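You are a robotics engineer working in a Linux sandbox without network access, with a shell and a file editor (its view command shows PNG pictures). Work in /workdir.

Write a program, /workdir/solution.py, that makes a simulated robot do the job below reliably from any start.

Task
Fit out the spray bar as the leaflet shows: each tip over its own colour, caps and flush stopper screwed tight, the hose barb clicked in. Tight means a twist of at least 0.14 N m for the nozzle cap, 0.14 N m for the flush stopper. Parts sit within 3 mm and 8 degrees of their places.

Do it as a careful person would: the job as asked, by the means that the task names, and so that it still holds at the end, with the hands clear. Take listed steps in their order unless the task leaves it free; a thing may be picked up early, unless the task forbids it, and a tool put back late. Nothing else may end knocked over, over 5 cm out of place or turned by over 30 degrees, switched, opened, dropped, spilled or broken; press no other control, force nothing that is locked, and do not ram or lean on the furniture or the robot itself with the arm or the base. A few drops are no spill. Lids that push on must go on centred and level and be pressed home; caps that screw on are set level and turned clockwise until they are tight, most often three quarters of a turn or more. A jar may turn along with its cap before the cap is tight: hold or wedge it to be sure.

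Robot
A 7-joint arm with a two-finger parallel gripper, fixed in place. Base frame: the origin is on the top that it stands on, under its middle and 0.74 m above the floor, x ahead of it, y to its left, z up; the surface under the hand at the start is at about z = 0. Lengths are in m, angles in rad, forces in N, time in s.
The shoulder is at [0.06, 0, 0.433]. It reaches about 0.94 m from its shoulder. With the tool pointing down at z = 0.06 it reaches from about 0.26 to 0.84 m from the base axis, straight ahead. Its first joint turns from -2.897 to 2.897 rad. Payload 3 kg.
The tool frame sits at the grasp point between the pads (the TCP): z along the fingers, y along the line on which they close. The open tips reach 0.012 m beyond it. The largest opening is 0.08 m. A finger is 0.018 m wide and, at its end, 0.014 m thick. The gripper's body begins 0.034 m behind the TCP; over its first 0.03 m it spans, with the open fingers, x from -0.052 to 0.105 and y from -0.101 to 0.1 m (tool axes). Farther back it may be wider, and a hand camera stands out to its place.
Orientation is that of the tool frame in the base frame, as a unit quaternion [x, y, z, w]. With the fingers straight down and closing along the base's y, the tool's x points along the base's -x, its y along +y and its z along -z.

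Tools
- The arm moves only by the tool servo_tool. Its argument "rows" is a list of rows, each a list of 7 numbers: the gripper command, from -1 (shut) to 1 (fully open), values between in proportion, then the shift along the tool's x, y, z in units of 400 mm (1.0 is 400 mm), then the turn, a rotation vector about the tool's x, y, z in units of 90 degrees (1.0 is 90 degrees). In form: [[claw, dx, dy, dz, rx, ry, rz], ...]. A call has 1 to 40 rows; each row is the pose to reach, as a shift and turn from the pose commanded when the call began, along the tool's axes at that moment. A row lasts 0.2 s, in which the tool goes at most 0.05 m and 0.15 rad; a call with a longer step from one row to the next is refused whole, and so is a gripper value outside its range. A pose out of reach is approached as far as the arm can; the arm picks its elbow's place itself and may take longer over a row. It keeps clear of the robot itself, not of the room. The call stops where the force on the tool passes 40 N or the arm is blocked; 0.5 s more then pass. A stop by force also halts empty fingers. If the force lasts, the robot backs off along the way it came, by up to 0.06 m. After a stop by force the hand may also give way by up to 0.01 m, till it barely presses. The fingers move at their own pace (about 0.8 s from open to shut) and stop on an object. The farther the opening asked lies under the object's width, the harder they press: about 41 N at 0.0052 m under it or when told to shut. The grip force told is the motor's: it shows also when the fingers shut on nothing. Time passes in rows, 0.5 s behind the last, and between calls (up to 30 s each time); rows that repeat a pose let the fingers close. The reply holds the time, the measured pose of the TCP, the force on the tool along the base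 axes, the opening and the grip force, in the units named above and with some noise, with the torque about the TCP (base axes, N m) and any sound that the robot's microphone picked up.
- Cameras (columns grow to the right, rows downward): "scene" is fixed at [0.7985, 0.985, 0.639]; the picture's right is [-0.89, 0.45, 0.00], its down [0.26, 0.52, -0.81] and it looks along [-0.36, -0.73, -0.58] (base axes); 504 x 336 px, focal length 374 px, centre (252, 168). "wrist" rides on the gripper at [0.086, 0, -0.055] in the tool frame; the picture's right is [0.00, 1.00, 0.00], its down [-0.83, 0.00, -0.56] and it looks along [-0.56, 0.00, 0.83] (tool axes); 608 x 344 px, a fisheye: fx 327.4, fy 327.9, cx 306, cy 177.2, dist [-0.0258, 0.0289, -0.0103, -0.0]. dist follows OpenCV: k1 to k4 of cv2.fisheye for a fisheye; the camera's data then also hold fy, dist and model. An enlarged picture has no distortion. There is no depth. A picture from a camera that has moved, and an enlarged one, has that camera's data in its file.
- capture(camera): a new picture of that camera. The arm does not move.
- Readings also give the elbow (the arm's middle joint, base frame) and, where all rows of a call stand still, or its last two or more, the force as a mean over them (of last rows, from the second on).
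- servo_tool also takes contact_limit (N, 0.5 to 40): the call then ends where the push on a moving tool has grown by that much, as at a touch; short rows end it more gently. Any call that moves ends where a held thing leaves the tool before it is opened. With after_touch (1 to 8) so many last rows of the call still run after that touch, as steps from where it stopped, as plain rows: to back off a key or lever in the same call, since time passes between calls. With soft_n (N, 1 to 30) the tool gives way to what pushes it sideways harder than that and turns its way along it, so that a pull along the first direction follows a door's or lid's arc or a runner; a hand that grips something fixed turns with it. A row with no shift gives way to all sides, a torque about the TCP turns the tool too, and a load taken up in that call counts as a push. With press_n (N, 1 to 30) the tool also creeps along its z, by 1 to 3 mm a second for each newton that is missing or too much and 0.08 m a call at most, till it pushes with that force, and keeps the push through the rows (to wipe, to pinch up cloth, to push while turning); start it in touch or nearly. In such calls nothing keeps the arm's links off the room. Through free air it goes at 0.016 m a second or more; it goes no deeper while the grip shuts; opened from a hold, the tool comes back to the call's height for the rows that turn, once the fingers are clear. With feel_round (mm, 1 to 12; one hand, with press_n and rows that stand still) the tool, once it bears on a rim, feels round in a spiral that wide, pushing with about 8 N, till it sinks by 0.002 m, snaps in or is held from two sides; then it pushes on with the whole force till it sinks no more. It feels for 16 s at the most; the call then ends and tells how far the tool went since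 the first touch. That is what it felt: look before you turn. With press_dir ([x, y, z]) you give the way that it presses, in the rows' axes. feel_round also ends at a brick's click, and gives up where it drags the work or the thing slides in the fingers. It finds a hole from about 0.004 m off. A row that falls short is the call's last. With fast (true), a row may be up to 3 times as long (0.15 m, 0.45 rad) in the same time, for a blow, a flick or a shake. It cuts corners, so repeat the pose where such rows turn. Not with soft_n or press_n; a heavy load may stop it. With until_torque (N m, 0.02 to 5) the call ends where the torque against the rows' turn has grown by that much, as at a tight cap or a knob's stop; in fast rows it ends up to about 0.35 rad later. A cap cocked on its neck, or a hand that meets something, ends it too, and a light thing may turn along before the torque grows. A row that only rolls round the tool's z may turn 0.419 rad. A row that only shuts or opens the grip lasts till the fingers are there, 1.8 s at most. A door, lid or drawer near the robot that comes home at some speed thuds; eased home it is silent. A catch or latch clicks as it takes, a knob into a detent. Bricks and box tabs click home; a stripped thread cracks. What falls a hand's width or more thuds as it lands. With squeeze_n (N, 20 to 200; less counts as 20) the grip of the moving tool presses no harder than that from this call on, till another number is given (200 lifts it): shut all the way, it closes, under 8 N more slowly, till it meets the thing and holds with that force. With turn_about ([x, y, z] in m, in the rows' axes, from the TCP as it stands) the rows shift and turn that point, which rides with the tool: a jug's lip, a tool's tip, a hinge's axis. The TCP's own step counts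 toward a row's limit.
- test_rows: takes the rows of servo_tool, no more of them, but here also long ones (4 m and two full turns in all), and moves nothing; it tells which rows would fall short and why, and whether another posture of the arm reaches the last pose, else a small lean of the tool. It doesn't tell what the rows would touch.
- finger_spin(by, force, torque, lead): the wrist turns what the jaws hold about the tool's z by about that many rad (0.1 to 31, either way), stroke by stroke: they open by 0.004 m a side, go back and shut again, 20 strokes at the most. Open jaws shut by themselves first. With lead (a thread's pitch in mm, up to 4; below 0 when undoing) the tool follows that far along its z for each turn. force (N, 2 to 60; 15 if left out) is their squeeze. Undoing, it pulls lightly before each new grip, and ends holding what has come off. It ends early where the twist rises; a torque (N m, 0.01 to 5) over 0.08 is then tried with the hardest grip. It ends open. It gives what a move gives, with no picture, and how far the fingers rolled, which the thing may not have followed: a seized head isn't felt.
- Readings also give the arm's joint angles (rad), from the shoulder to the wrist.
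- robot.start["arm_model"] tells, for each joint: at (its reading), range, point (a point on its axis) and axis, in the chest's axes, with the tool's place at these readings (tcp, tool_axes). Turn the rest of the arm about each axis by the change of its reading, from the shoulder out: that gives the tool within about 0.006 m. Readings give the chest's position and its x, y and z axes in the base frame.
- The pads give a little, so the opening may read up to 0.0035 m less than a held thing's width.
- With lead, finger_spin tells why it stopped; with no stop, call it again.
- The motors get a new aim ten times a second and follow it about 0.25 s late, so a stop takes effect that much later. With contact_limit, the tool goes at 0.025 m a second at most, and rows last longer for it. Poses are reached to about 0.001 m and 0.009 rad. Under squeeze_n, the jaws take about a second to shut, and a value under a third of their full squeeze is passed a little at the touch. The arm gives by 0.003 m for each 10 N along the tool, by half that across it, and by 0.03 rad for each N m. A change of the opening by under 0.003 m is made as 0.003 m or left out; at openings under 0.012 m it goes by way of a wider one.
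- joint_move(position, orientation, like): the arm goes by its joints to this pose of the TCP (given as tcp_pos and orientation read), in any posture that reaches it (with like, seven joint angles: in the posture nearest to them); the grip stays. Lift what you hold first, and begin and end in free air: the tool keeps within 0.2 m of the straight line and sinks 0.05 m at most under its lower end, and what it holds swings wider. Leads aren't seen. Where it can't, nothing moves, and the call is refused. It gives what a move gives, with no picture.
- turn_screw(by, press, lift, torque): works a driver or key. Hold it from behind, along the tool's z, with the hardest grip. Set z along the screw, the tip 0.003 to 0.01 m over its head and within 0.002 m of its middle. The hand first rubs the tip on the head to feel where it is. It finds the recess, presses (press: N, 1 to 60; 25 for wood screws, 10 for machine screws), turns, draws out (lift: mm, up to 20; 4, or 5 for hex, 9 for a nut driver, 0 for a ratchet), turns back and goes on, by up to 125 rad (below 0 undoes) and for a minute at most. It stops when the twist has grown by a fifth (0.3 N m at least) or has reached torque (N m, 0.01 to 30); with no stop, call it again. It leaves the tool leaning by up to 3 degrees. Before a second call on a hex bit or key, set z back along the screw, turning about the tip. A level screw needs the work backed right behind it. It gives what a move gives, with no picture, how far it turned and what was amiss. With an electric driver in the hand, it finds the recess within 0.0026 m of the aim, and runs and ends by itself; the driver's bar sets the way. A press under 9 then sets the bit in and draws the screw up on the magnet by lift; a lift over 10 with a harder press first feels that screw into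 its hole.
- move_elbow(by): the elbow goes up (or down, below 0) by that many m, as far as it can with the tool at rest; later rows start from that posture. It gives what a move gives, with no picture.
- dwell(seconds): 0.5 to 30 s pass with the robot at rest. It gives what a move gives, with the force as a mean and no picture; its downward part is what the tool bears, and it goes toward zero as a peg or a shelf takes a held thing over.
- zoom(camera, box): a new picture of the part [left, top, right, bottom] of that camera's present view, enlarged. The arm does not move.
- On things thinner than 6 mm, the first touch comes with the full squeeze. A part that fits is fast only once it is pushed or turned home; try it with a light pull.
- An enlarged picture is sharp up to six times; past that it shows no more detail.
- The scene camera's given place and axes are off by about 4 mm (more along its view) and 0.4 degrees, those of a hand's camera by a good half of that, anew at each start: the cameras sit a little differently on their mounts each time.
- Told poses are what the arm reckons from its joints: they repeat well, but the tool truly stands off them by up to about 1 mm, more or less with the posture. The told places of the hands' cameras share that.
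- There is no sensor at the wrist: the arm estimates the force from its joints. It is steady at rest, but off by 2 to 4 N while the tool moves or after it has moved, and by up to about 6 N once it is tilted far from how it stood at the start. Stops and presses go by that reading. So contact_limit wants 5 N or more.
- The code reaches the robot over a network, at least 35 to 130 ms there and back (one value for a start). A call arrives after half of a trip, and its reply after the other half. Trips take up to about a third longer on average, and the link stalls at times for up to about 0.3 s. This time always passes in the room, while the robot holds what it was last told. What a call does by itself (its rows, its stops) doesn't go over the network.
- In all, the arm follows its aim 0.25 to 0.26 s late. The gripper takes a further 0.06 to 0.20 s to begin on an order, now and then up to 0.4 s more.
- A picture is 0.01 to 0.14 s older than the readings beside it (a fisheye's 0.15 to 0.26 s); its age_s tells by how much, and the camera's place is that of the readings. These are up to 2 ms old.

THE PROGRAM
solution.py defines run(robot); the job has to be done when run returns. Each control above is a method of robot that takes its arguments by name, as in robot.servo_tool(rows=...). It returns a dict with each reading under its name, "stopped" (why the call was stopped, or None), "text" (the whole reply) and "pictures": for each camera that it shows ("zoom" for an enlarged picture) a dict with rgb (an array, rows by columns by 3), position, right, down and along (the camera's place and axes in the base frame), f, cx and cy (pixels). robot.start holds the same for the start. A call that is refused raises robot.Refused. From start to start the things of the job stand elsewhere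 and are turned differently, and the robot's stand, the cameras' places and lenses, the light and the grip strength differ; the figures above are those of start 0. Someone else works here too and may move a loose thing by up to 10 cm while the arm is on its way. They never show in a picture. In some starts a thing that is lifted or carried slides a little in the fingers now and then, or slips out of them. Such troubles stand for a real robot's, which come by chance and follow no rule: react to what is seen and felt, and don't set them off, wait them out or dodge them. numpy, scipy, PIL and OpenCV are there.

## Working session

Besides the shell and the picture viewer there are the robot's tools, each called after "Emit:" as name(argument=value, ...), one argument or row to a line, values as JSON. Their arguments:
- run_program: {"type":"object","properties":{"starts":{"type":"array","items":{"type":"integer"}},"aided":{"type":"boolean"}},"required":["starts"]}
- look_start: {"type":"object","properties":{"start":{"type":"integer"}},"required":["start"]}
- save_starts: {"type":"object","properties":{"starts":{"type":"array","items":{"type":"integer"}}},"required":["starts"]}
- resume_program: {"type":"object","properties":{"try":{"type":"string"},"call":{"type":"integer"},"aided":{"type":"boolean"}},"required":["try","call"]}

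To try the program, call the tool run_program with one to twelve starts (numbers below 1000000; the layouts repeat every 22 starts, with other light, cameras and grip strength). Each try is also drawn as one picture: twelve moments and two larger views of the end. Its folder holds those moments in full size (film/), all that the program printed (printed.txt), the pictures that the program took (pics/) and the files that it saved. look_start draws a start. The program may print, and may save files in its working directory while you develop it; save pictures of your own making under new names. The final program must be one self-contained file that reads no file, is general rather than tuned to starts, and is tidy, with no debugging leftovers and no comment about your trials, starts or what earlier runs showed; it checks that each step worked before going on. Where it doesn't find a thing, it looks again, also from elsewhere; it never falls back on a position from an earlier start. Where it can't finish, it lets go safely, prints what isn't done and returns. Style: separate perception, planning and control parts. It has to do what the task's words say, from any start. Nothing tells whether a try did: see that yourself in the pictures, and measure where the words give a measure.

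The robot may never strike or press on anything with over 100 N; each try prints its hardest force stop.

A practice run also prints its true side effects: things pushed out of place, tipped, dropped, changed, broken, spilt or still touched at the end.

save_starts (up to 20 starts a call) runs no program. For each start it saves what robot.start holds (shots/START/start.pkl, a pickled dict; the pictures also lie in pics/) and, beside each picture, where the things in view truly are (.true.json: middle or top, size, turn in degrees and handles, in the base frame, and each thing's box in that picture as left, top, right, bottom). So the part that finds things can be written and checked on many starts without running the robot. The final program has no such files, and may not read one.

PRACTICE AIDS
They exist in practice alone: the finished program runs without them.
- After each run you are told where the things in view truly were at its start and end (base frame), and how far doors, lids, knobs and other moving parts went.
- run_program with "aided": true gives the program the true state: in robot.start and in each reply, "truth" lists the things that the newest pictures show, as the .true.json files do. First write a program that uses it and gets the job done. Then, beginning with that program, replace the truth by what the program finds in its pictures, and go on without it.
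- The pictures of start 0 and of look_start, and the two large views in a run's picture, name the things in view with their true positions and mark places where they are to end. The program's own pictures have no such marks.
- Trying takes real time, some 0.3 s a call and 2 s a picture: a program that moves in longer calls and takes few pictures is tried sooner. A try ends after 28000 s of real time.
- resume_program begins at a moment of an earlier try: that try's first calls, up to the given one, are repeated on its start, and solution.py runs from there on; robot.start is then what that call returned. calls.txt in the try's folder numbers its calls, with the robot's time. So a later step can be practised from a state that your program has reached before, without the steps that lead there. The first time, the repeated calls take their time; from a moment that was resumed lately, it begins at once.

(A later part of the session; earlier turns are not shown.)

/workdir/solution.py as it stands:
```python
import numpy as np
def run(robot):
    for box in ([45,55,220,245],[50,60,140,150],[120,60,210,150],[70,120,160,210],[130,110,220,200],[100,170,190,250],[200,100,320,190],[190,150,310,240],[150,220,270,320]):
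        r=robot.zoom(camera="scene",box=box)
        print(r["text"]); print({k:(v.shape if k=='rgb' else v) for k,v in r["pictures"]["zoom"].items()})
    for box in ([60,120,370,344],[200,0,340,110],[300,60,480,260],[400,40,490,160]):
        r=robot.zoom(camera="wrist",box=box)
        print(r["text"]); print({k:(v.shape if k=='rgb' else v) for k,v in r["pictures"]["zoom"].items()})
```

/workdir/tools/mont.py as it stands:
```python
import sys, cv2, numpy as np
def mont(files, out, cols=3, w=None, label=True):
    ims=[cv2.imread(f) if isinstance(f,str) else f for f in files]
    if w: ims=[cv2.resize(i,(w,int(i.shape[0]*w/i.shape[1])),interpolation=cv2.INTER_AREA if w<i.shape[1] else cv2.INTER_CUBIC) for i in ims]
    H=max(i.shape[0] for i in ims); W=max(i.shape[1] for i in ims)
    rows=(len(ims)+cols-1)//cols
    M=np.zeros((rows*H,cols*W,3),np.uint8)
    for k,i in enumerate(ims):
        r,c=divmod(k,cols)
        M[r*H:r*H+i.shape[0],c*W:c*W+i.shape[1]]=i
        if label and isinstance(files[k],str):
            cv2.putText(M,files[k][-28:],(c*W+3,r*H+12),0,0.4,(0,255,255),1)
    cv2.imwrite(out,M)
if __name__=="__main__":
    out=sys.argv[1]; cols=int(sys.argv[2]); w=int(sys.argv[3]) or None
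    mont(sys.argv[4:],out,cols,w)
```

View /tmp/m.png

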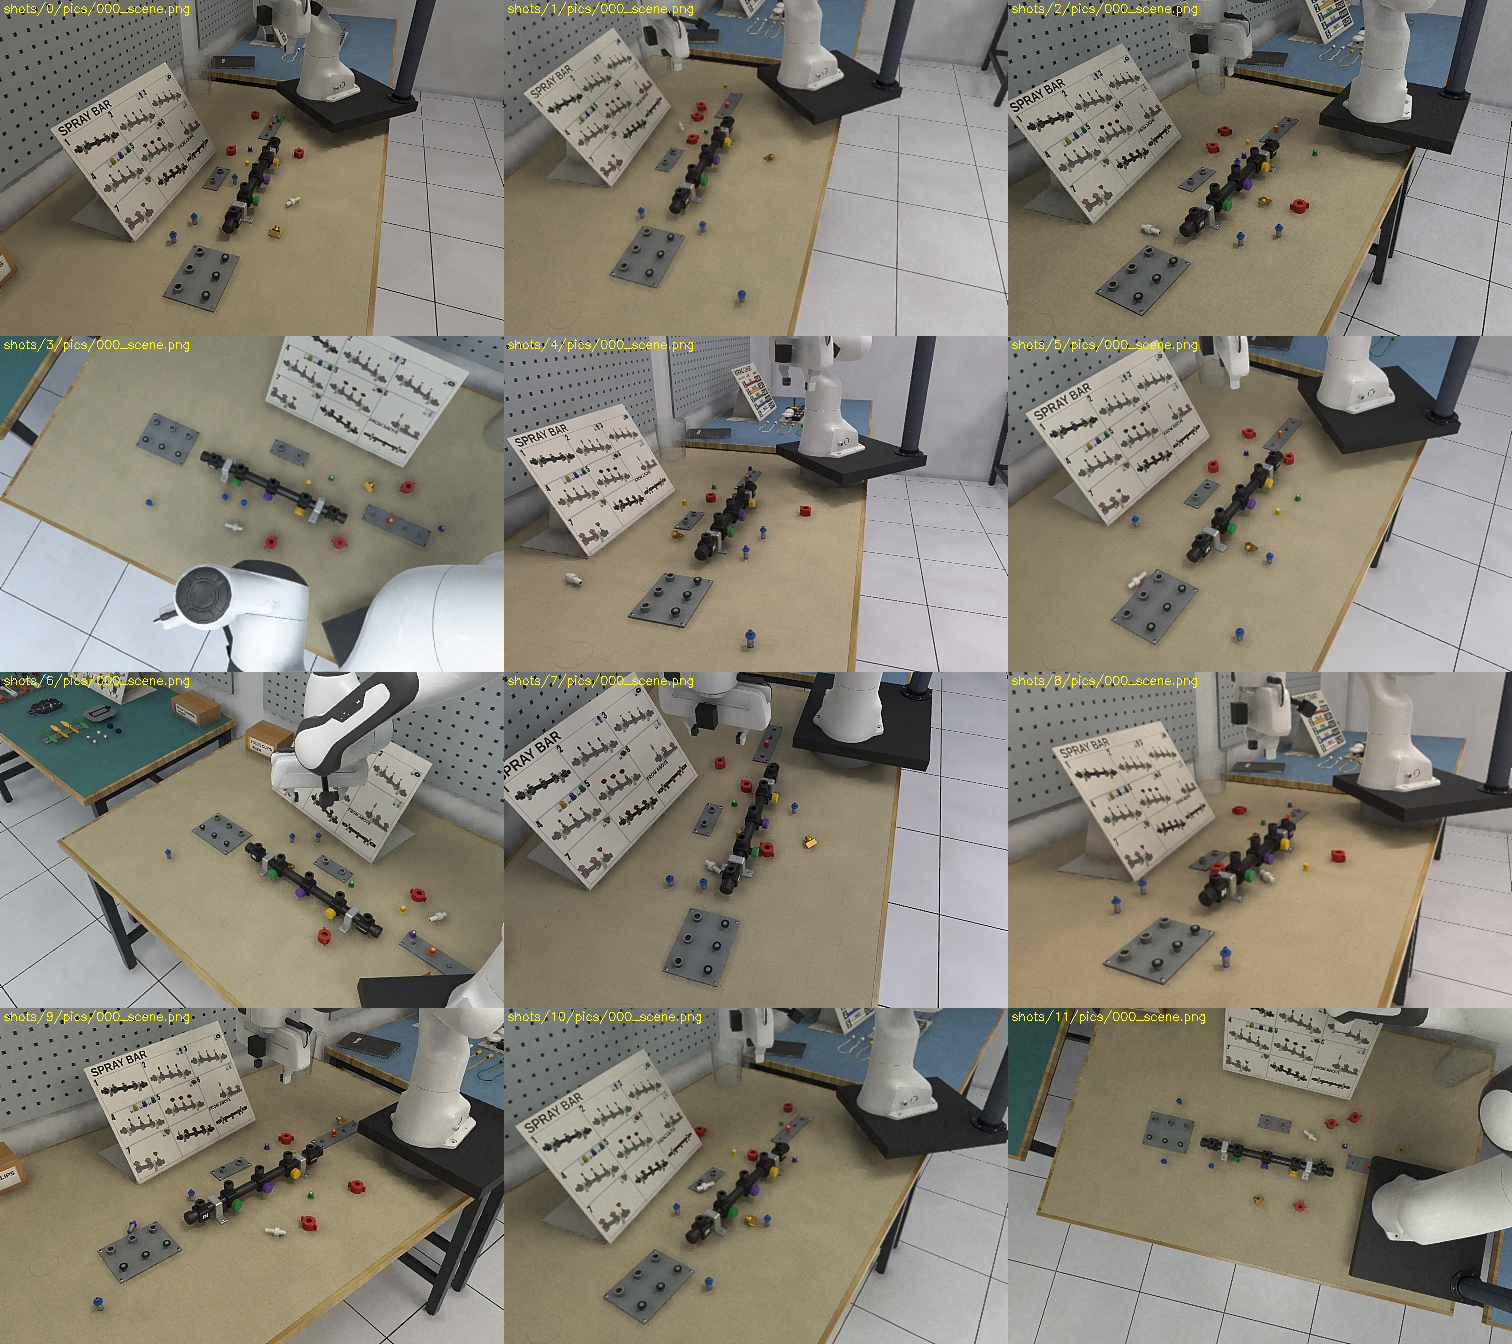

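View /tmp/m2.png

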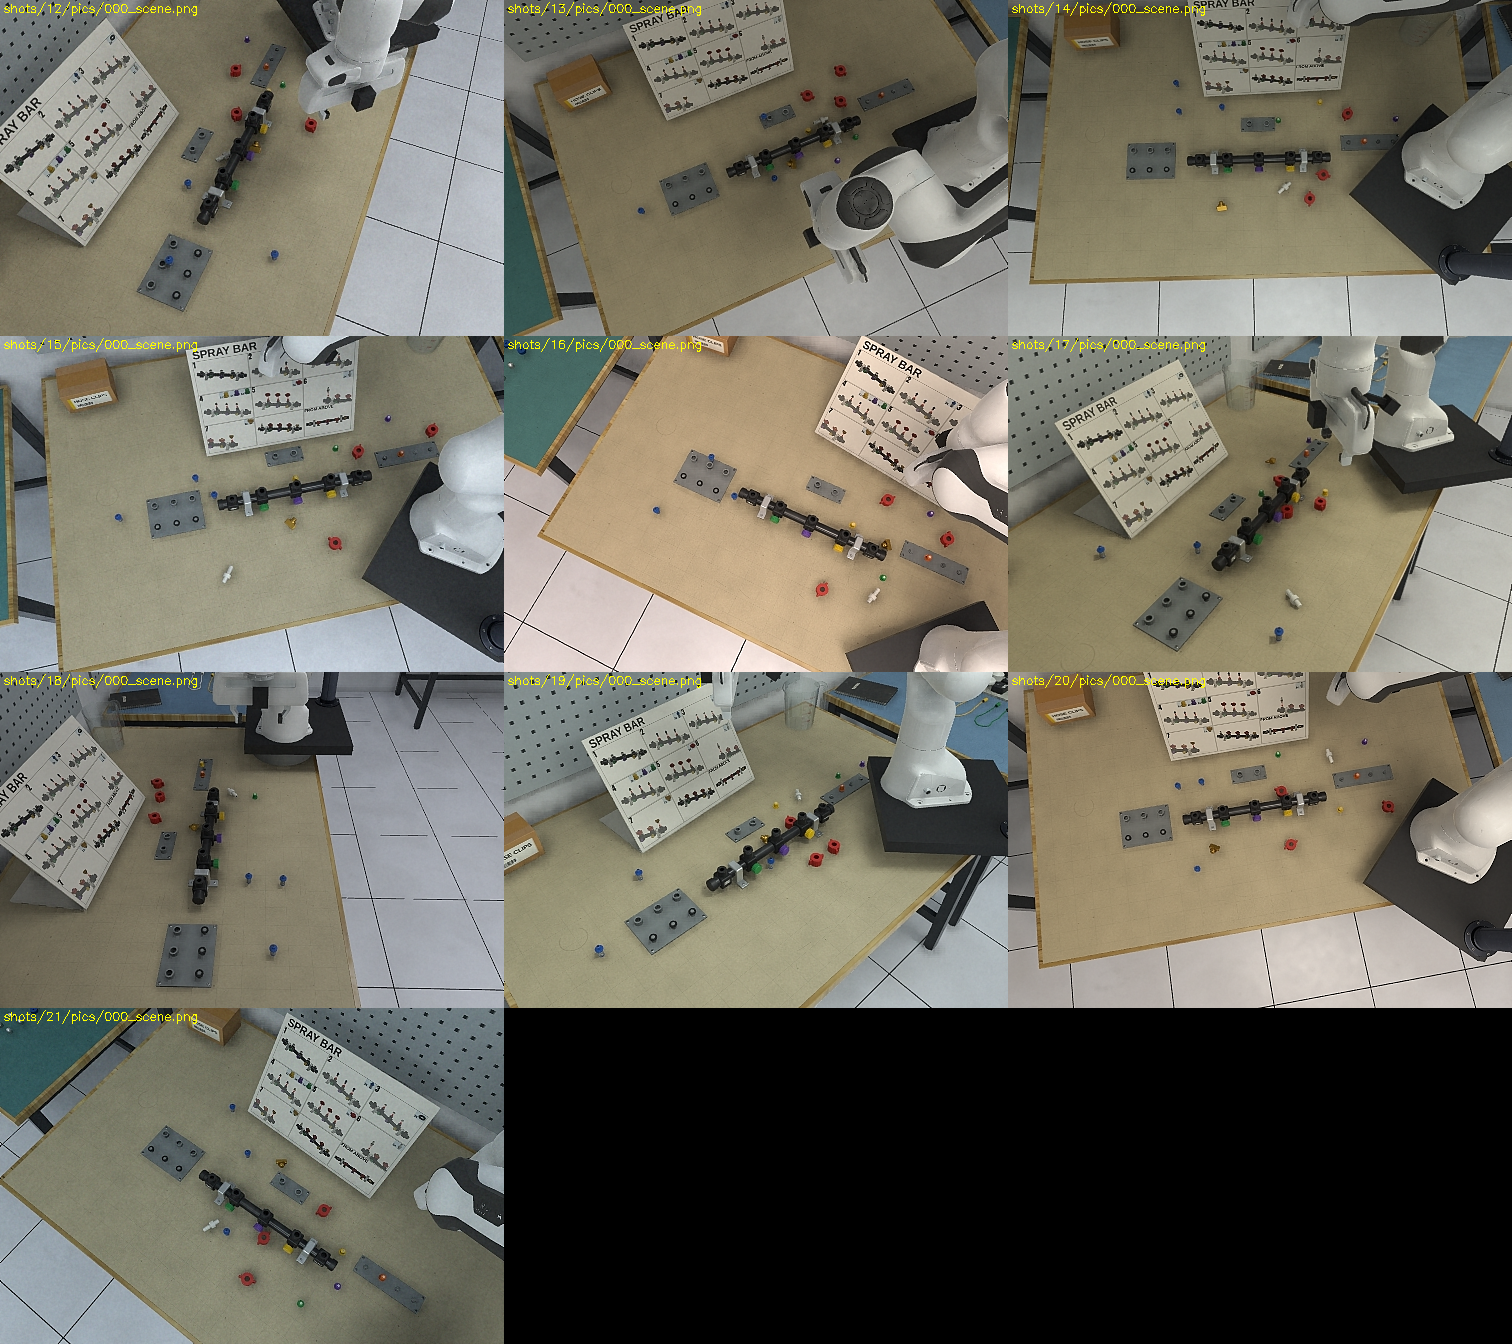

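```bash
cd /workdir; mkdir -p exp; cat > exp/lib0.py <<'EOF'
import numpy as np, cv2, pickle, time
from scipy.spatial.transform import Rotation as Rot
np.set_printoptions(precision=4, suppress=True, linewidth=160)
def down_frame(yaw, pitch=0.0, roll=0.0):
    """yaw: heading from camera to TCP (0: camera on the base side). pitch>0: fingers point forward (camera goes down)"""
    R0=np.array([[-1,0,0],[0,1,0],[0,0,-1.]])
    return Rot.from_euler('z',yaw).as_matrix()@Rot.from_euler('y',-pitch).as_matrix()@Rot.from_euler('x',roll).as_matrix()@R0
CAMP=np.array([0.086,0,-0.055]); CAMA=np.array([-0.561,0,0.8278])
class Arm:
    def __init__(s,robot):
        s.r=robot; s.last=robot.start; s.grip=1.0; s.sync(); s.log=[]
        s.grip=1.0 if robot.start['finger_gap']>0.075 else (-1.0 if robot.start['finger_force']>5 else robot.start['finger_gap']/0.04-1)
    def sync(s):
        s.cp=np.array(s.last['tcp_pos']); s.cR=Rot.from_quat(s.last['orientation']).as_matrix()
    @property
    def p(s): return np.array(s.last['tcp_pos'])
    @property
    def R(s): return Rot.from_quat(s.last['orientation']).as_matrix()
    def row(s,p,R,g):
        return [float(g)]+list(s.cR.T@(p-s.cp)/0.4)+list(Rot.from_matrix(s.cR.T@R).as_rotvec()/(np.pi/2))
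    def go(s,p=None,R=None,g=None,step=0.045,astep=0.14,hold=0,**kw):
        p=s.cp if p is None else np.array(p,float); R=s.cR if R is None else R
        if g is not None: s.grip=g
        rv=Rot.from_matrix(s.cR.T@R).as_rotvec()
        n=max(1,int(np.ceil(np.linalg.norm(p-s.cp)/step)),int(np.ceil(np.linalg.norm(rv)/astep)))
        P=[(s.cp+(p-s.cp)*k/n, s.cR@Rot.from_rotvec(rv*k/n).as_matrix()) for k in range(1,n+1)]
        P+=[P[-1]]*hold
        return s.path(P,**kw)
    def path(s,P,**kw):
        for i in range(0,len(P),40):
            c=P[i:i+40]
            t=time.time()
            s.last=s.r.servo_tool(rows=[s.row(a,b,s.grip) for a,b in c],**kw)
            s.dt=time.time()-t
            if s.last['stopped']:
                s.sync(); break
            s.cp,s.cR=c[-1]
        return s.last
    def show(s,tag=''):
        l=s.last
        print(tag,'t',l['clock'],'p',s.p,'err',(s.p-s.cp)*1000,'aerr',Rot.from_matrix(s.R@s.cR.T).as_rotvec(),'F',l['wrist_force'],'M',l['moment'],'gap',l['finger_gap'],l['finger_force'],'stop',l['stopped'],extra(l))
    def look(s,target,yaw,dist,pitch=0.0):
        R=down_frame(yaw,pitch)
        return s.go(np.array(target)-R@(CAMP+CAMA*dist),R)
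    def zoom(s,box,cam='wrist'):
        r=s.r.zoom(camera=cam,box=[float(b) for b in box]); s.log.append(dict(r)); return r['pictures']['zoom']
    def capture(s,cam='wrist'):
        r=s.r.capture(camera=cam); s.log.append(dict(r)); return r['pictures'][cam]
def extra(l):
    keys=('clock','tcp_pos','orientation','wrist_force','moment','finger_gap','finger_force','joint angles','elbow','chest position','chest axes')
    return [x for x in l['text'].split('\n') if not x.startswith(keys)]
def scene_box(robot,p,half):
    c=robot.start['pictures']['scene']; d=np.array(p)-c['position']; z=d@c['along']
    u=c['cx']+c['f']*(d@c['right'])/z; v=c['cy']+c['f']*(d@c['down'])/z; h=half*c['f']/z
    return [max(0,u-1.5*h),max(0,v-h),min(504,u+1.5*h),min(336,v+h)]
EOF
cat > exp/e1.py <<'EOF'
def run(robot):
    a=Arm(robot)
    a.go([0.35,0.25,0.30]); a.show(); print(a.last['text'], a.last.keys(), a.last['pictures'].keys(), a.dt)
    t=time.time(); p=a.capture(); print('cap',time.time()-t); print(a.log[-1].keys(), a.log[-1]['text'])
    for tg in ([0.32,0.13,0.06],[0.42,0.24,0.06],[0.57,0.39,0.06]):
        for yaw,pitch in ((-0.8,0.0),(0.8,-0.3)):
            a.look(tg,yaw,0.22,pitch); a.show(); print(a.last['joint angles'],a.dt)
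            t=time.time()
            a.zoom([306-70,177-70,306+70,177+70]); print('zoom',time.time()-t,a.log[-1].keys())
    a.go([0.45,0.40,0.2],down_frame(1.1)); a.show()
    robot.zoom(camera='scene',box=scene_box(robot,a.p+[0,0,0.07],0.13))
    a.go([0.45,0.40,0.2],down_frame(-0.46)); a.show()
    robot.zoom(camera='scene',box=scene_box(robot,a.p+[0,0,0.07],0.13))
    pickle.dump(a.log,open('log.pkl','wb'))
EOF
cat exp/lib0.py exp/e1.py > solution.py
```

```text
(no output)
```

Emit:
run_program(
  starts=[0],
)

```text
start 0: the program ran to its end; ended at 24 s after 18 calls; force stops 0; side effects: none; picture: runs/005_start0/film.png
truly, at the start (base frame, m): nozzle strainer middle [0.694, 0.371, 0.017], turned -89.0 degrees; rubber seal middle [0.682, 0.548, 0.017], turned -135.0 degrees; green nozzle tip middle [0.196, -0.02, 0.013], turned 160.0 degrees; nozzle strainer middle [0.632, 0.335, 0.017], turned 43.0 degrees; rubber seal middle [0.647, 0.513, 0.017], turned -135.0 degrees; purple nozzle tip middle [0.368, 0.1, 0.008], turned -150.0 degrees; nozzle strainer middle [0.48, 0.233, 0.017], turned 107.0 degrees; rubber seal middle [0.612, 0.477, 0.017], turned -135.0 degrees; yellow nozzle tip middle [0.41, 0.168, 0.008], turned 42.0 degrees; nozzle cap middle [0.253, -0.091, 0.01], turned 83.0 degrees; nozzle cap middle [0.246, 0.192, 0.01], turned -120.0 degrees; nozzle cap middle [0.427, 0.087, 0.01], turned 28.0 degrees; hose barb middle [0.38, 0.376, 0.009], turned -170.0 degrees; flush stopper middle [0.473, 0.451, 0.008], turned 131.0 degrees; orange nozzle tip middle [0.249, 0.016, 0.019], turned -135.0 degrees; leaflet middle [0.682, 0.124, 0.133], turned -138.0 degrees
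truly, at the end (base frame, m): nozzle strainer middle [0.694, 0.371, 0.017], turned -89.0 degrees; rubber seal middle [0.682, 0.548, 0.017], turned -135.0 degrees; green nozzle tip middle [0.196, -0.02, 0.013], turned 160.0 degrees; nozzle strainer middle [0.632, 0.335, 0.017], turned 43.0 degrees; rubber seal middle [0.647, 0.513, 0.017], turned -135.0 degrees; purple nozzle tip middle [0.368, 0.1, 0.008], turned -150.0 degrees; nozzle strainer middle [0.48, 0.233, 0.017], turned 107.0 degrees; rubber seal middle [0.612, 0.477, 0.017], turned -135.0 degrees; yellow nozzle tip middle [0.41, 0.168, 0.008], turned 42.0 degrees; nozzle cap middle [0.253, -0.091, 0.01], turned 83.0 degrees; nozzle cap middle [0.246, 0.192, 0.01], turned -120.0 degrees; nozzle cap middle [0.427, 0.087, 0.01], turned 28.0 degrees; hose barb middle [0.38, 0.376, 0.009], turned -170.0 degrees; flush stopper middle [0.473, 0.451, 0.008], turned 131.0 degrees; leaflet middle [0.682, 0.124, 0.133], turned -138.0 degrees
n f, cx and cy of its own', 'pictures'])
 t 6.7 p [0.3207 0.1313 0.1925] err [-0.5657 -0.0032  0.0031] aerr [ 0.0009 -0.0011 -0.0003] F [-0.6, 1.1, -0.9] M [-0.22, -0.18, 0.06] gap 0.08 0.2 stop None ["joints allow a turn about the tool's z of: [3.142, -3.316]"]
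[-0.433, -0.096, 0.967, 2.873, -0.003, 0.611, -0.274] 1.9565939903259277
zoom 1.6285717487335205 dict_keys(['stopped', 'text', '4.20 times; it has an f, cx and cy of its own', 'pictures'])
 t 9.8 p [0.3935 0.2666 0.187 ] err [-0.4292 -0.2435 -0.116 ] aerr [-0.0029  0.0034 -0.0011] F [0.5, -0.9, 0.4] M [0.19, -0.03, -0.12] gap 0.08 0.1 stop None ["joints allow a turn about the tool's z of: [0.349, -5.934]"]
[-0.054, 0.23, 0.654, 2.62, -0.396, 0.368, 1.761] 1.9661269187927246
zoom 1.354705572128296 dict_keys(['stopped', 'text', '4.20 times; it has an f, cx and cy of its own', 'pictures'])
 t 12.9 p [0.421  0.241  0.1922] err [-0.2657 -0.3032 -0.2969] aerr [ 0.0037  0.0023 -0.0009] F [-0.8, 0.8, -1.6] M [-0.15, -0.16, 0.0] gap 0.08 0.1 stop None ["joints allow a turn about the tool's z of: [2.094, -4.189]"]
[-0.37, 0.443, 0.937, 2.381, -0.55, 0.883, 0.209] 1.989527940750122
zoom 1.681013584136963 dict_keys(['stopped', 'text', '4.20 times; it has an f, cx and cy of its own', 'pictures'])
 t 16.0 p [0.5436 0.4172 0.1865] err [-0.3292  0.3565 -0.616 ] aerr [-0.0047  0.0042 -0.003 ] F [-1.3, -0.9, 0.0] M [0.05, -0.19, -0.23] gap 0.08 0.0 stop None ["joints allow a turn about the tool's z of: [1.047, -5.76]"]
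[0.244, 0.689, 0.501, 1.843, -0.473, 0.737, 1.81] 1.9940378665924072
zoom 1.388594627380371 dict_keys(['stopped', 'text', '4.20 times; it has an f, cx and cy of its own', 'pictures'])
 t 19.0 p [0.5708 0.3905 0.1922] err [-0.4657 -0.8032 -0.2969] aerr [-0.0042  0.0014  0.0026] F [0.4, 1.4, -1.1] M [-0.17, -0.02, -0.05] gap 0.08 0.0 stop None ["joints allow a turn about the tool's z of: [2.094, -4.014]"]
[0.093, 0.937, 0.756, 1.499, -0.644, 1.295, 0.209] 1.9409756660461426
zoom 1.7198922634124756 dict_keys(['stopped', 'text', '4.20 times; it has an f, cx and cy of its own', 'pictures'])
 t 20.5 p [0.4496 0.3996 0.1999] err [-0.4 -0.4 -0.1] aerr [-0.0028  0.0007  0.0011] F [1.7, 0.2, 0.2] M [0.13, 0.06, -0.06] gap 0.08 0.0 stop None ["joints allow a turn about the tool's z of: [2.967, -4.014]"]
 t 23.7 p [0.4502 0.3996 0.2004] err [ 0.2 -0.4  0.4] aerr [ 0.      0.     -0.0023] F [0.6, 0.0, 0.0] M [-0.14, 0.02, -0.13] gap 0.08 0.0 stop None ["joints allow a turn about the tool's z of: [1.396, -5.585]"]
```

```bash
cd /workdir; head -c 2500 runs/005_start0/printed.txt; ls runs/005_start0 runs/005_start0/pics | grep -v json | tr '\n' ' '; python3 tools/mont.py /tmp/m.png 3 0 $(ls runs/005_start0/pics/*zoom*.png | head -6);  python3 tools/mont.py /tmp/m2.png 2 756 $(ls runs/005_start0/pics/*zoom*.png | tail -2)
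```

```text
 t 1.0 p [0.3496 0.2502 0.3002] err [-0.4  0.2  0.2] aerr [-0.002  0.002 -0.002] F [1.3, 0.3, -0.4] M [0.11, 0.0, 0.06] gap 0.08 0.1 stop None ["joints allow a turn about the tool's z of: [1.745, -5.061]"]
clock: 1.0
tcp_pos: [0.3496, 0.2502, 0.3002]
orientation: [0.001, 1.0, -0.001, -0.001]
wrist_force: [1.3, 0.3, -0.4]
moment: [0.11, 0.0, 0.06]
finger_gap: 0.08
finger_force: 0.1
joint angles: [0.609, -0.274, 0.11, 2.752, 0.047, 0.665, 0.679]
elbow: [0.0489, 0.0031, 0.759]
joints allow a turn about the tool's z of: [1.745, -5.061]
chest position: [-0.0002, 0.0002, 0.4331]
chest axes: [[1.0, 0.0, 0.0], [0.0, 1.0, 0.0], [0.0, 0.0, 1.0]] dict_keys(['stopped', 'text', 'clock', 'tcp_pos', 'orientation', 'wrist_force', 'moment', 'finger_gap', 'finger_force', 'joint angles', 'elbow', "joints allow a turn about the tool's z of", 'chest position', 'chest axes', 'pictures']) dict_keys([]) 0.846531867980957
cap 1.7428734302520752
dict_keys(['stopped', 'text', 'taken', 'pictures']) taken
 t 3.6 p [0.2937 0.1569 0.1867] err [-0.2292  0.0565 -0.416 ] aerr [ 0.0034  0.0029 -0.003 ] F [0.9, 0.7, 0.2] M [-0.06, -0.09, -0.11] gap 0.08 0.1 stop None ["joints allow a turn about the tool's z of: [1.396, -4.538]"]
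[-0.333, -0.208, 1.182, 3.03, 0.806, 0.272, 0.853] 1.6995923519134521
zoom 1.4957447052001953 dict_keys(['stopped', 'text', '4.20 times; it has an f, cx and cy of its own', 'pictures'])
 t 6.7 p [0.3207 0.1313 0.1925] err [-0.5657 -0.0032  0.0031] aerr [ 0.0009 -0.0011 -0.0003] F [-0.6, 1.1, -0.9] M [-0.22, -0.18, 0.06] gap 0.08 0.2 stop None ["joints allow a turn about the tool's z of: [3.142, -3.316]"]
[-0.433, -0.096, 0.967, 2.873, -0.003, 0.611, -0.274] 1.9565939903259277
zoom 1.6285717487335205 dict_keys(['stopped', 'text', '4.20 times; it has an f, cx and cy of its own', 'pictures'])
 t 9.8 p [0.3935 0.2666 0.187 ] err [-0.4292 -0.2435 -0.116 ] aerr [-0.0029  0.0034 -0.0011] F [0.5, -0.9, 0.4] M [0.19, -0.03, -0.12] gap 0.08 0.1 stop None ["joints allow a turn about the tool's z of: [0.349, -5.934]"]
[-0.054, 0.23, 0.654, 2.62, -0.396, 0.368, 1.761] 1.9661269187927246
zoom 1.354705572128296 dict_keys(['stopped', 'text', '4.20 times; it has an f, cx and cy of its own', 'pictures'])
 t 12.9 p [0.421  0.241  0.1922] err [-0.2657 -0.3032 -0.2969] aerr [ 0.0037  0.0023 -0.0009] F [-0.8, 0.8, -1.6] M [-0.15, -0.16, 0.0] gap 0.08 0.1 stop None ["joints allow a turn about the tool's z of: [2.094, -4.189]"]
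[-0.37, 0.443, 0.937, 2.381, -0.55, 0.883, 0.209] 1.98952794075runs/005_start0: calls.txt film film.png log.pkl pics printed.txt solution.py  runs/005_start0/pics: 000_scene.png 000_wrist.png 002_wrist.png 004_zoom.png 007_zoom.png 009_zoom.png 012_zoom.png 014_zoom.png 017_zoom.png 019_zoom.png 021_zoom.png 
```

View /tmp/m.png

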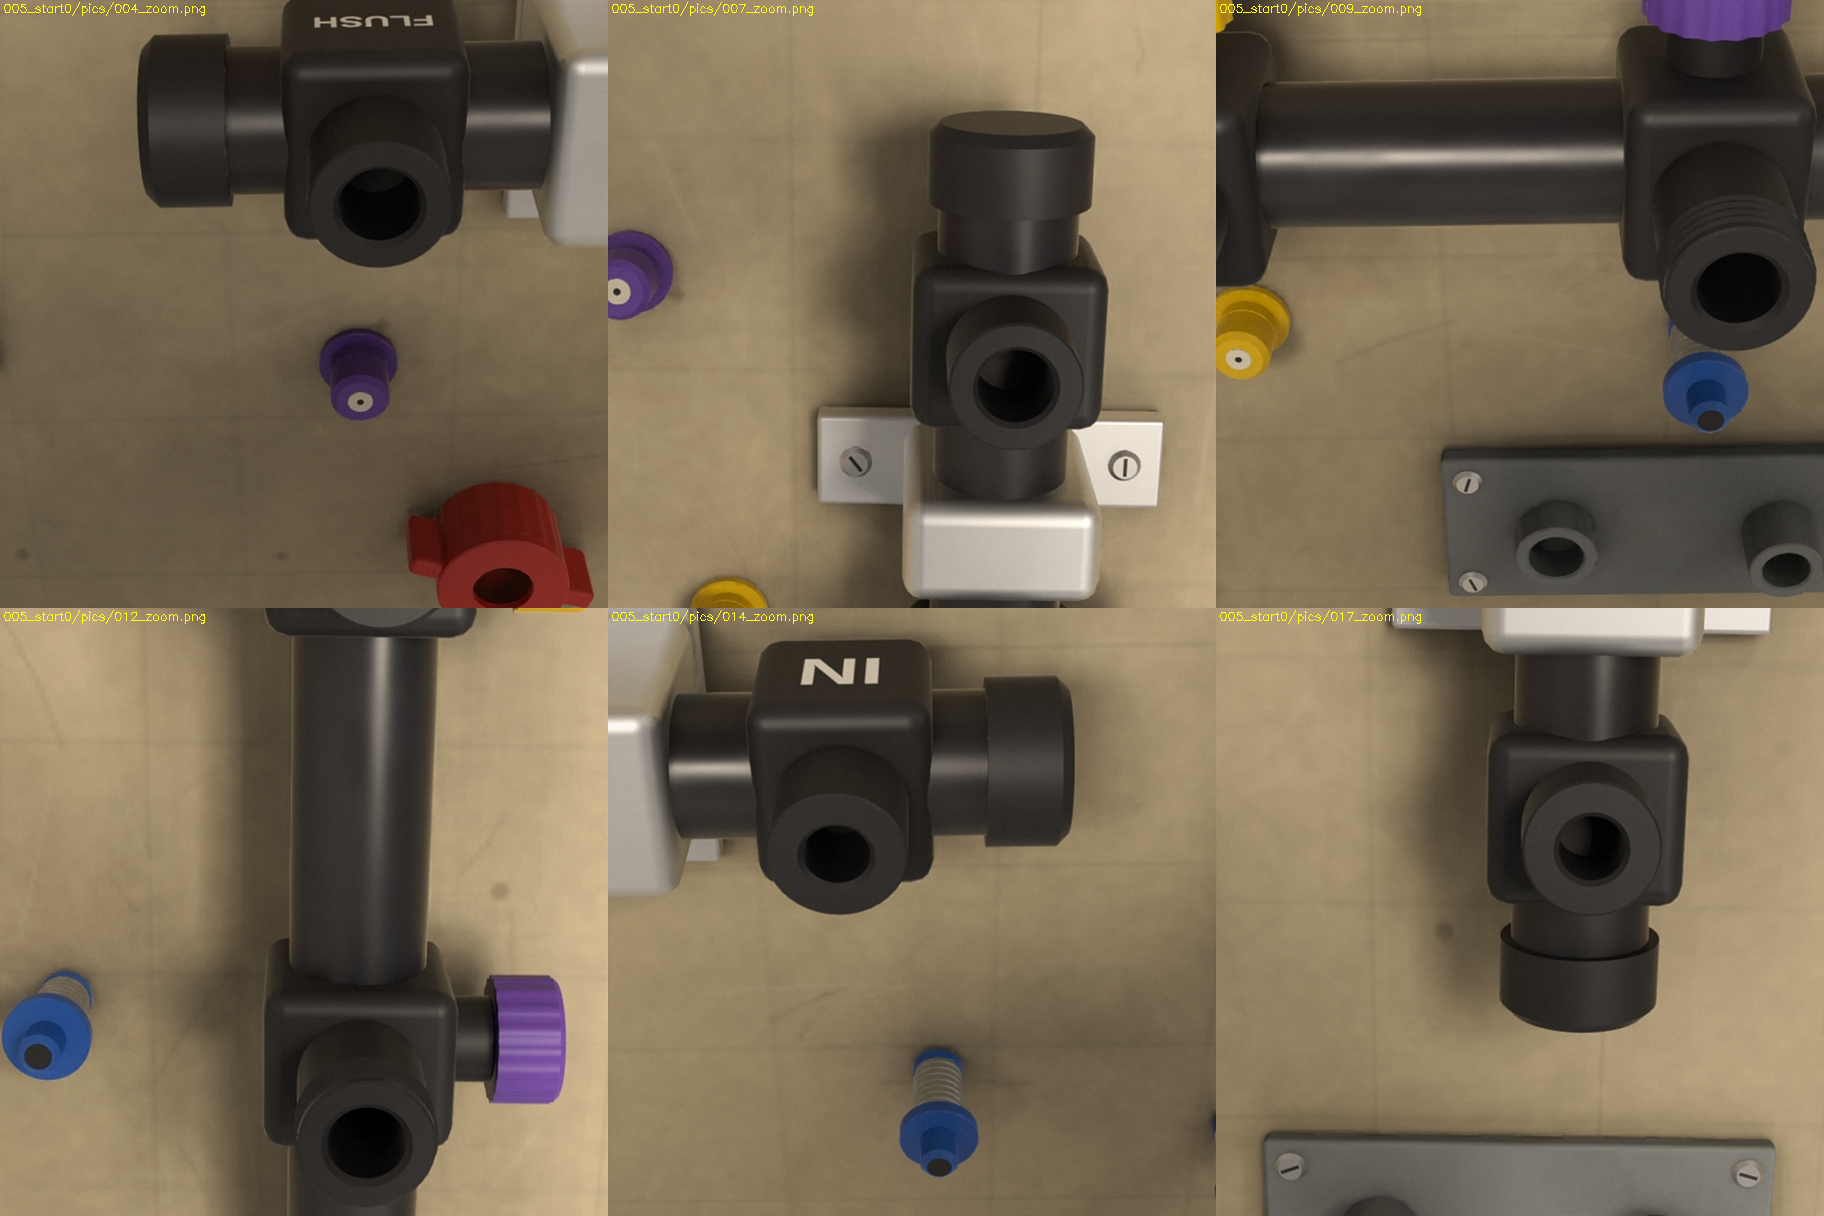

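View /tmp/m2.png

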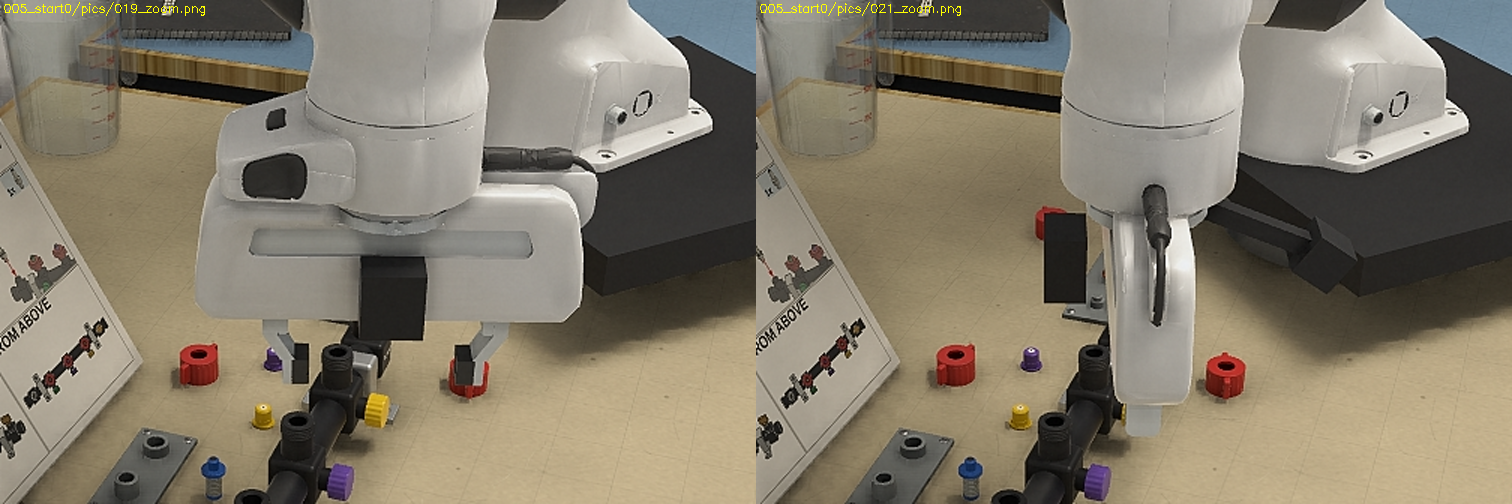

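```bash
cd /workdir; cat > exp/e2.py <<'EOF'
def shot(a,tg,yaw,dist,pitch,half,tag):
    a.look(tg,yaw,dist,pitch); time.sleep(0.4)
    h=327*half/dist
    z=a.zoom([306-h,177-h,306+h,177+h]); a.log[-1]['tag']=tag; a.log[-1]['arm']=dict(a.last)
    print(tag,a.last['stopped'],np.round((a.p-a.cp)*1000,1),a.last['joint angles'])
def run(robot):
    a=Arm(robot)
    a.go([0.35,0.25,0.30])
    ports={'F':[0.3265,0.1285,0.063],'Y':[0.3805,0.1845,0.073],'P':[0.4495,0.2570,0.073],'G':[0.519,0.329,0.073],'I':[0.574,0.386,0.063]}
    for k in 'FYPGI':
        for yaw,d in ((-2.3,0.16),(-0.8,0.16),(0.8,0.16),(-0.8,0.26)):
            if k=='F' and yaw>0: yaw=0.3
            shot(a,ports[k],yaw,d,0.0,0.028,'port'+k)
    a.go(a.cp+[0,0,0.05])
    for tg,tag,half in (([0.612,0.477,0.012],'seal',0.026),([0.473,0.451,0.01],'stopper',0.026),([0.38,0.376,0.009],'barb',0.03)):
        for yaw,pitch in ((-1.4,0.5),(-0.7,-0.5),(-0.7,0.5),(0.0,0.0)):
            shot(a,tg,yaw,0.18,pitch,half,tag)
    a.go(a.cp+[0,0,0.06])
    for yaw,pitch in ((-1.6,0.5),(-1.6,0.0),(-2.3,0.5)):
        shot(a,[0.246,0.192,0.01],yaw,0.18,pitch,0.028,'cap')
    a.go(a.cp+[0,0,0.1])
    for yaw,pitch in ((-2.3,0.3),(-1.5,0.0)):
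        shot(a,[0.632,0.335,0.017],yaw,0.22,pitch,0.034,'strainer')
    a.go(a.cp+[0,0,0.05])
    for yaw,pitch in ((-2.3,0.0),(-1.5,-0.4)):
        shot(a,[0.41,0.168,0.008],yaw,0.2,pitch,0.03,'tip')
    a.go([0.35,0.35,0.15],down_frame(0))
    for g in (1,-0.2,-0.55,-1):
        a.go(g=g); time.sleep(0.4); a.show()
        a.zoom([306-170,344-200,306+170,344] if g>0 else [306-80,344-160,306+80,344]); a.log[-1]['tag']='fingers'; a.log[-1]['arm']=dict(a.last)
    pickle.dump(a.log,open('log.pkl','wb'))
EOF
cat exp/lib0.py exp/e2.py > solution.py
```

```text
(no output)
```

Emit:
run_program(
  starts=[0],
  aided=true,
)

```text
start 0: the program ran to its end; ended at 136 s after 92 calls; force stops 0; side effects: none; picture: runs/006_start0/film.png
truly, at the start (base frame, m): nozzle strainer middle [0.694, 0.371, 0.017], turned -89.0 degrees; rubber seal middle [0.682, 0.548, 0.017], turned -135.0 degrees; green nozzle tip middle [0.196, -0.02, 0.013], turned 160.0 degrees; nozzle strainer middle [0.632, 0.335, 0.017], turned 43.0 degrees; rubber seal middle [0.647, 0.513, 0.017], turned -135.0 degrees; purple nozzle tip middle [0.368, 0.1, 0.008], turned -150.0 degrees; nozzle strainer middle [0.48, 0.233, 0.017], turned 107.0 degrees; rubber seal middle [0.612, 0.477, 0.017], turned -135.0 degrees; yellow nozzle tip middle [0.41, 0.168, 0.008], turned 42.0 degrees; nozzle cap middle [0.253, -0.091, 0.01], turned 83.0 degrees; nozzle cap middle [0.246, 0.192, 0.01], turned -120.0 degrees; nozzle cap middle [0.427, 0.087, 0.01], turned 28.0 degrees; hose barb middle [0.38, 0.376, 0.009], turned -170.0 degrees; flush stopper middle [0.473, 0.451, 0.008], turned 131.0 degrees; orange nozzle tip middle [0.249, 0.016, 0.019], turned -135.0 degrees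; leaflet middle [0.682, 0.124, 0.133], turned -138.0 degrees
truly, at the end (base frame, m): nozzle strainer middle [0.694, 0.371, 0.017], turned -89.0 degrees; rubber seal middle [0.682, 0.548, 0.017], turned -135.0 degrees; green nozzle tip middle [0.196, -0.02, 0.013], turned 160.0 degrees; nozzle strainer middle [0.632, 0.335, 0.017], turned 43.0 degrees; rubber seal middle [0.647, 0.513, 0.017], turned -135.0 degrees; purple nozzle tip middle [0.368, 0.1, 0.008], turned -150.0 degrees; nozzle strainer middle [0.48, 0.233, 0.017], turned 107.0 degrees; rubber seal middle [0.612, 0.477, 0.017], turned -135.0 degrees; yellow nozzle tip middle [0.41, 0.168, 0.008], turned 42.0 degrees; nozzle cap middle [0.253, -0.091, 0.01], turned 83.0 degrees; nozzle cap middle [0.246, 0.192, 0.01], turned -120.0 degrees; nozzle cap middle [0.427, 0.087, 0.01], turned 28.0 degrees; hose barb middle [0.38, 0.376, 0.009], turned -170.0 degrees; flush stopper middle [0.473, 0.451, 0.008], turned 131.0 degrees; orange nozzle tip middle [0.249, 0.016, 0.019], turned -135.0 degrees
l None [-42.   27.5   4.9] [-2.105, -1.349, 2.34, 0.99, 1.244, 1.489, 0.677]
seal None [-52.9  10.    4.8] [-1.328, -1.515, 2.025, 1.517, 0.993, 0.824, 1.093]
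seal None [-45.9  17.7   4.2] [-1.676, -1.215, 2.251, 1.47, 1.065, 0.984, 0.056]
stopper None [-49.1 -12.6   4.3] [-1.183, -1.478, 1.988, 1.592, 0.939, 1.208, 1.798]
stopper None [-32.8  -2.9   4.3] [-1.688, -1.061, 2.264, 1.773, 1.333, 1.318, 0.41]
stopper None [-43.1 -19.6   4.7] [-0.942, -1.393, 2.079, 1.979, 1.089, 0.719, 1.077]
stopper None [-36.8 -12.3   5. ] [-1.318, -1.012, 2.218, 2.007, 1.201, 0.808, -0.065]
barb None [-29.9 -31.7   4.7] [-0.892, -1.356, 2.035, 2.061, 1.014, 1.054, 1.707]
barb None [-13.6 -20.9   4.8] [-1.51, -0.923, 2.189, 2.18, 1.375, 1.251, 0.204]
barb None [-24.7 -38.4   5.3] [-0.843, -1.066, 2.255, 2.379, 0.976, 0.398, 1.136]
barb None [-17.5 -31.3   4.8] [-1.485, -0.606, 2.532, 2.421, 1.047, 0.387, -0.101]
cap None [ 13.4 -54.    4.2] [-0.888, -0.841, 2.272, 2.716, 0.941, 0.557, 1.826]
cap None [ 22.8 -52.8   3.9] [-1.288, -0.503, 2.37, 2.841, 1.782, 0.353, 0.73]
cap None [ 15.7 -44.5   4.8] [-0.979, -1.138, 2.072, 2.524, 1.161, 1.115, 2.077]
strainer None [-165.4  -56.7  -12.4] [-1.389, -1.723, 1.696, 1.733, 1.414, 1.656, 2.073]
strainer None [-160.1  -65.9   -8.1] [-1.21, -1.332, 1.871, 2.166, 1.461, 1.216, 1.103]
tip None [-113.8 -108.4   12.5] [-0.908, -1.22, 1.925, 2.901, 1.754, 1.141, 1.445]
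tip None [-103.6 -110.7   15.2] [-1.316, -1.248, 1.829, 2.908, 1.763, 1.553, 0.202]
 t 131.2 p [0.2028 0.2218 0.1581] err [-147.2 -128.2    8.1] aerr [-0.0561  0.0461  0.2265] F [1.5, -0.8, 0.3] M [0.13, 0.08, -0.16] gap 0.08 0.1 stop None ['mean force: [1.39, -0.92, 0.34]', "joints allow a turn about the tool's z of: [0.0, -3.84]"]
 t 132.9 p [0.2028 0.2218 0.1581] err [-147.2 -128.2    8.1] aerr [-0.0561  0.0461  0.2265] F [1.4, -1.0, 0.3] M [0.16, 0.09, -0.16] gap 0.0321 0.1 stop None ['mean force: [1.42, -0.89, 0.31]', "joints allow a turn about the tool's z of: [0.0, -3.84]"]
 t 134.4 p [0.2028 0.2218 0.1581] err [-147.2 -128.2    8.1] aerr [-0.0561  0.0461  0.2265] F [1.4, -1.1, 0.4] M [0.14, 0.09, -0.18] gap 0.0181 0.0 stop None ['mean force: [1.41, -0.89, 0.29]', "joints allow a turn about the tool's z of: [0.0, -3.84]"]
 t 135.9 p [0.2028 0.2218 0.1581] err [-147.2 -128.2    8.1] aerr [-0.0561  0.0461  0.2265] F [1.4, -1.0, 0.4] M [0.15, 0.09, -0.19] gap 0.0 31.0 stop None ['mean force: [1.41, -0.89, 0.29]', "joints allow a turn about the tool's z of: [0.0, -3.84]"]
```

```bash
cd /workdir; head -24 runs/006_start0/printed.txt | cut -c1-150; python3 - <<'EOF'
import pickle
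L=pickle.load(open('runs/006_start0/log.pkl','rb'))
for i in (19,20,21): print(L[i]['arm']['text'][:900]); print()
EOF
python3 tools/mont.py /tmp/m.png 8 228 $(ls runs/006_start0/pics/*zoom*.png)
```

```text
portF None [-0.5 -0.4 -0. ] [-1.592, -0.3, 2.37, 2.859, 1.299, 0.218, 1.81]
portF None [-0.2  0.  -0.2] [-1.578, -0.297, 2.374, 2.868, 1.312, 0.211, 0.309]
portF None [ 0.1 -0.5  0.3] [-1.578, -0.291, 2.368, 2.875, 1.325, 0.206, -0.81]
portF None [ 1.9 -2.9 -5.2] [-0.243, -0.527, 1.199, 3.014, 1.025, 0.586, 0.7]
portY None [ 0.6  4.2 -5. ] [-1.267, -0.634, 2.065, 2.642, 1.306, 0.574, 1.869]
portY None [ 0.5  4.2 -4.7] [-1.403, -0.485, 2.194, 2.674, 1.183, 0.424, 0.428]
portY None [ 0.9  4.1 -5.2] [-1.665, -0.356, 2.409, 2.709, 0.983, 0.29, -1.061]
portY None [-2.3  1.3 -5.1] [-0.578, -0.504, 1.461, 2.786, 0.937, 0.642, 0.777]
portP None [-4.3  9.2 -5.3] [-1.307, -0.885, 2.047, 2.354, 1.292, 0.798, 2.005]
portP None [-3.9  8.1 -5.1] [-1.398, -0.74, 2.152, 2.382, 1.175, 0.658, 0.546]
portP None [-4.2  8.2 -5.2] [-1.597, -0.576, 2.335, 2.417, 0.967, 0.499, -0.946]
portP None [-7.3  5.6 -5.7] [-0.988, -0.623, 1.805, 2.473, 0.96, 0.761, 0.801]
portG None [-10.8  12.6  -3.7] [-1.307, -1.337, 1.864, 2.019, 1.475, 1.211, 2.08]
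portG None [-11.5  12.4  -3.6] [-1.307, -1.281, 1.894, 2.039, 1.442, 1.162, 0.572]
portG None [-10.5  11.9  -3.7] [-1.335, -1.211, 1.936, 2.051, 1.393, 1.098, -1.033]
portG None [-14.7   8.4  -3.5] [-1.114, -1.211, 1.723, 2.103, 1.325, 1.262, 0.702]
portI None [-25.6  15.1   4.5] [-1.424, -1.436, 1.84, 1.752, 1.48, 1.283, 2.07]
portI None [-25.   13.7   4.3] [-1.422, -1.393, 1.869, 1.775, 1.454, 1.248, 0.569]
portI None [-23.9  14.5   4.1] [-1.44, -1.342, 1.908, 1.784, 1.407, 1.204, -1.035]
portI None [-32.9   4.8   4.2] [-1.248, -1.309, 1.73, 1.866, 1.363, 1.342, 0.654]
seal None [-58.6  17.2   5.5] [-1.768, -1.637, 1.943, 0.73, 0.843, 1.438, 1.955]
seal None [-42.   27.5   4.9] [-2.105, -1.349, 2.34, 0.99, 1.244, 1.489, 0.677]
seal None [-52.9  10.    4.8] [-1.328, -1.515, 2.025, 1.517, 0.993, 0.824, 1.093]
seal None [-45.9  17.7   4.2] [-1.676, -1.215, 2.251, 1.47, 1.065, 0.984, 0.056]
clock: 69.5
tcp_pos: [0.4994, 0.4337, 0.2274]
orientation: [0.287, 0.958, 0.002, 0.002]
wrist_force: [0.1, -0.1, -0.3]
moment: [-0.11, -0.02, -0.12]
finger_gap: 0.08
finger_force: 0.1
joint angles: [-1.248, -1.309, 1.73, 1.866, 1.363, 1.342, 0.654]
elbow: [0.0391, 0.3188, 0.5019]
joints allow a turn about the tool's z of: [1.396, -4.712]
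chest position: [-0.0002, 0.0002, 0.4331]
chest axes: [[1.0, 0.0, 0.0], [0.0, 1.0, 0.0], [0.0, 0.0, 1.0]]

clock: 72.9
tcp_pos: [0.5435, 0.5516, 0.0928]
orientation: [0.54, 0.804, -0.136, 0.208]
wrist_force: [-1.0, -0.2, 0.2]
moment: [-0.05, -0.32, 0.01]
finger_gap: 0.08
finger_force: 0.1
joint angles: [-1.768, -1.637, 1.943, 0.73, 0.843, 1.438, 1.955]
elbow: [0.197, 0.2921, 0.3819]
joints allow a turn about the tool's z of: [0.0, -5.76]
chest position: [-0.0002, 0.0002, 0.4331]
chest axes: [[1.0, 0.0, 0.0], [0.0, 1.0, 0.0], [0.0, 0.0, 1.0]]

clock: 75.8
tcp_pos: [0.5944, 0.4839, 0.1066]
orientation: [0.226, 0.942, 0.058, -0.243]
wrist_force: [1.9, 0.4, -1.1]
moment: [0.22, -0.05, -0.1]
finger_gap: 0.08
finger_force: 0.1
joint angles: [-2.105, -1.349, 2.34, 0.99, 1.244, 1.489, 0.677]
elbow: [0.2739, 0.2459, 0.447]
joints allow a turn about the tool's z of: [1.396, -4.363]
chest position: [-0.0002, 0.0002, 0.4331]
chest axes: [[1.0, 0.0, 0.0], [0.0, 1.0, 0.0], [0.0, 0.0, 1.0]]
```

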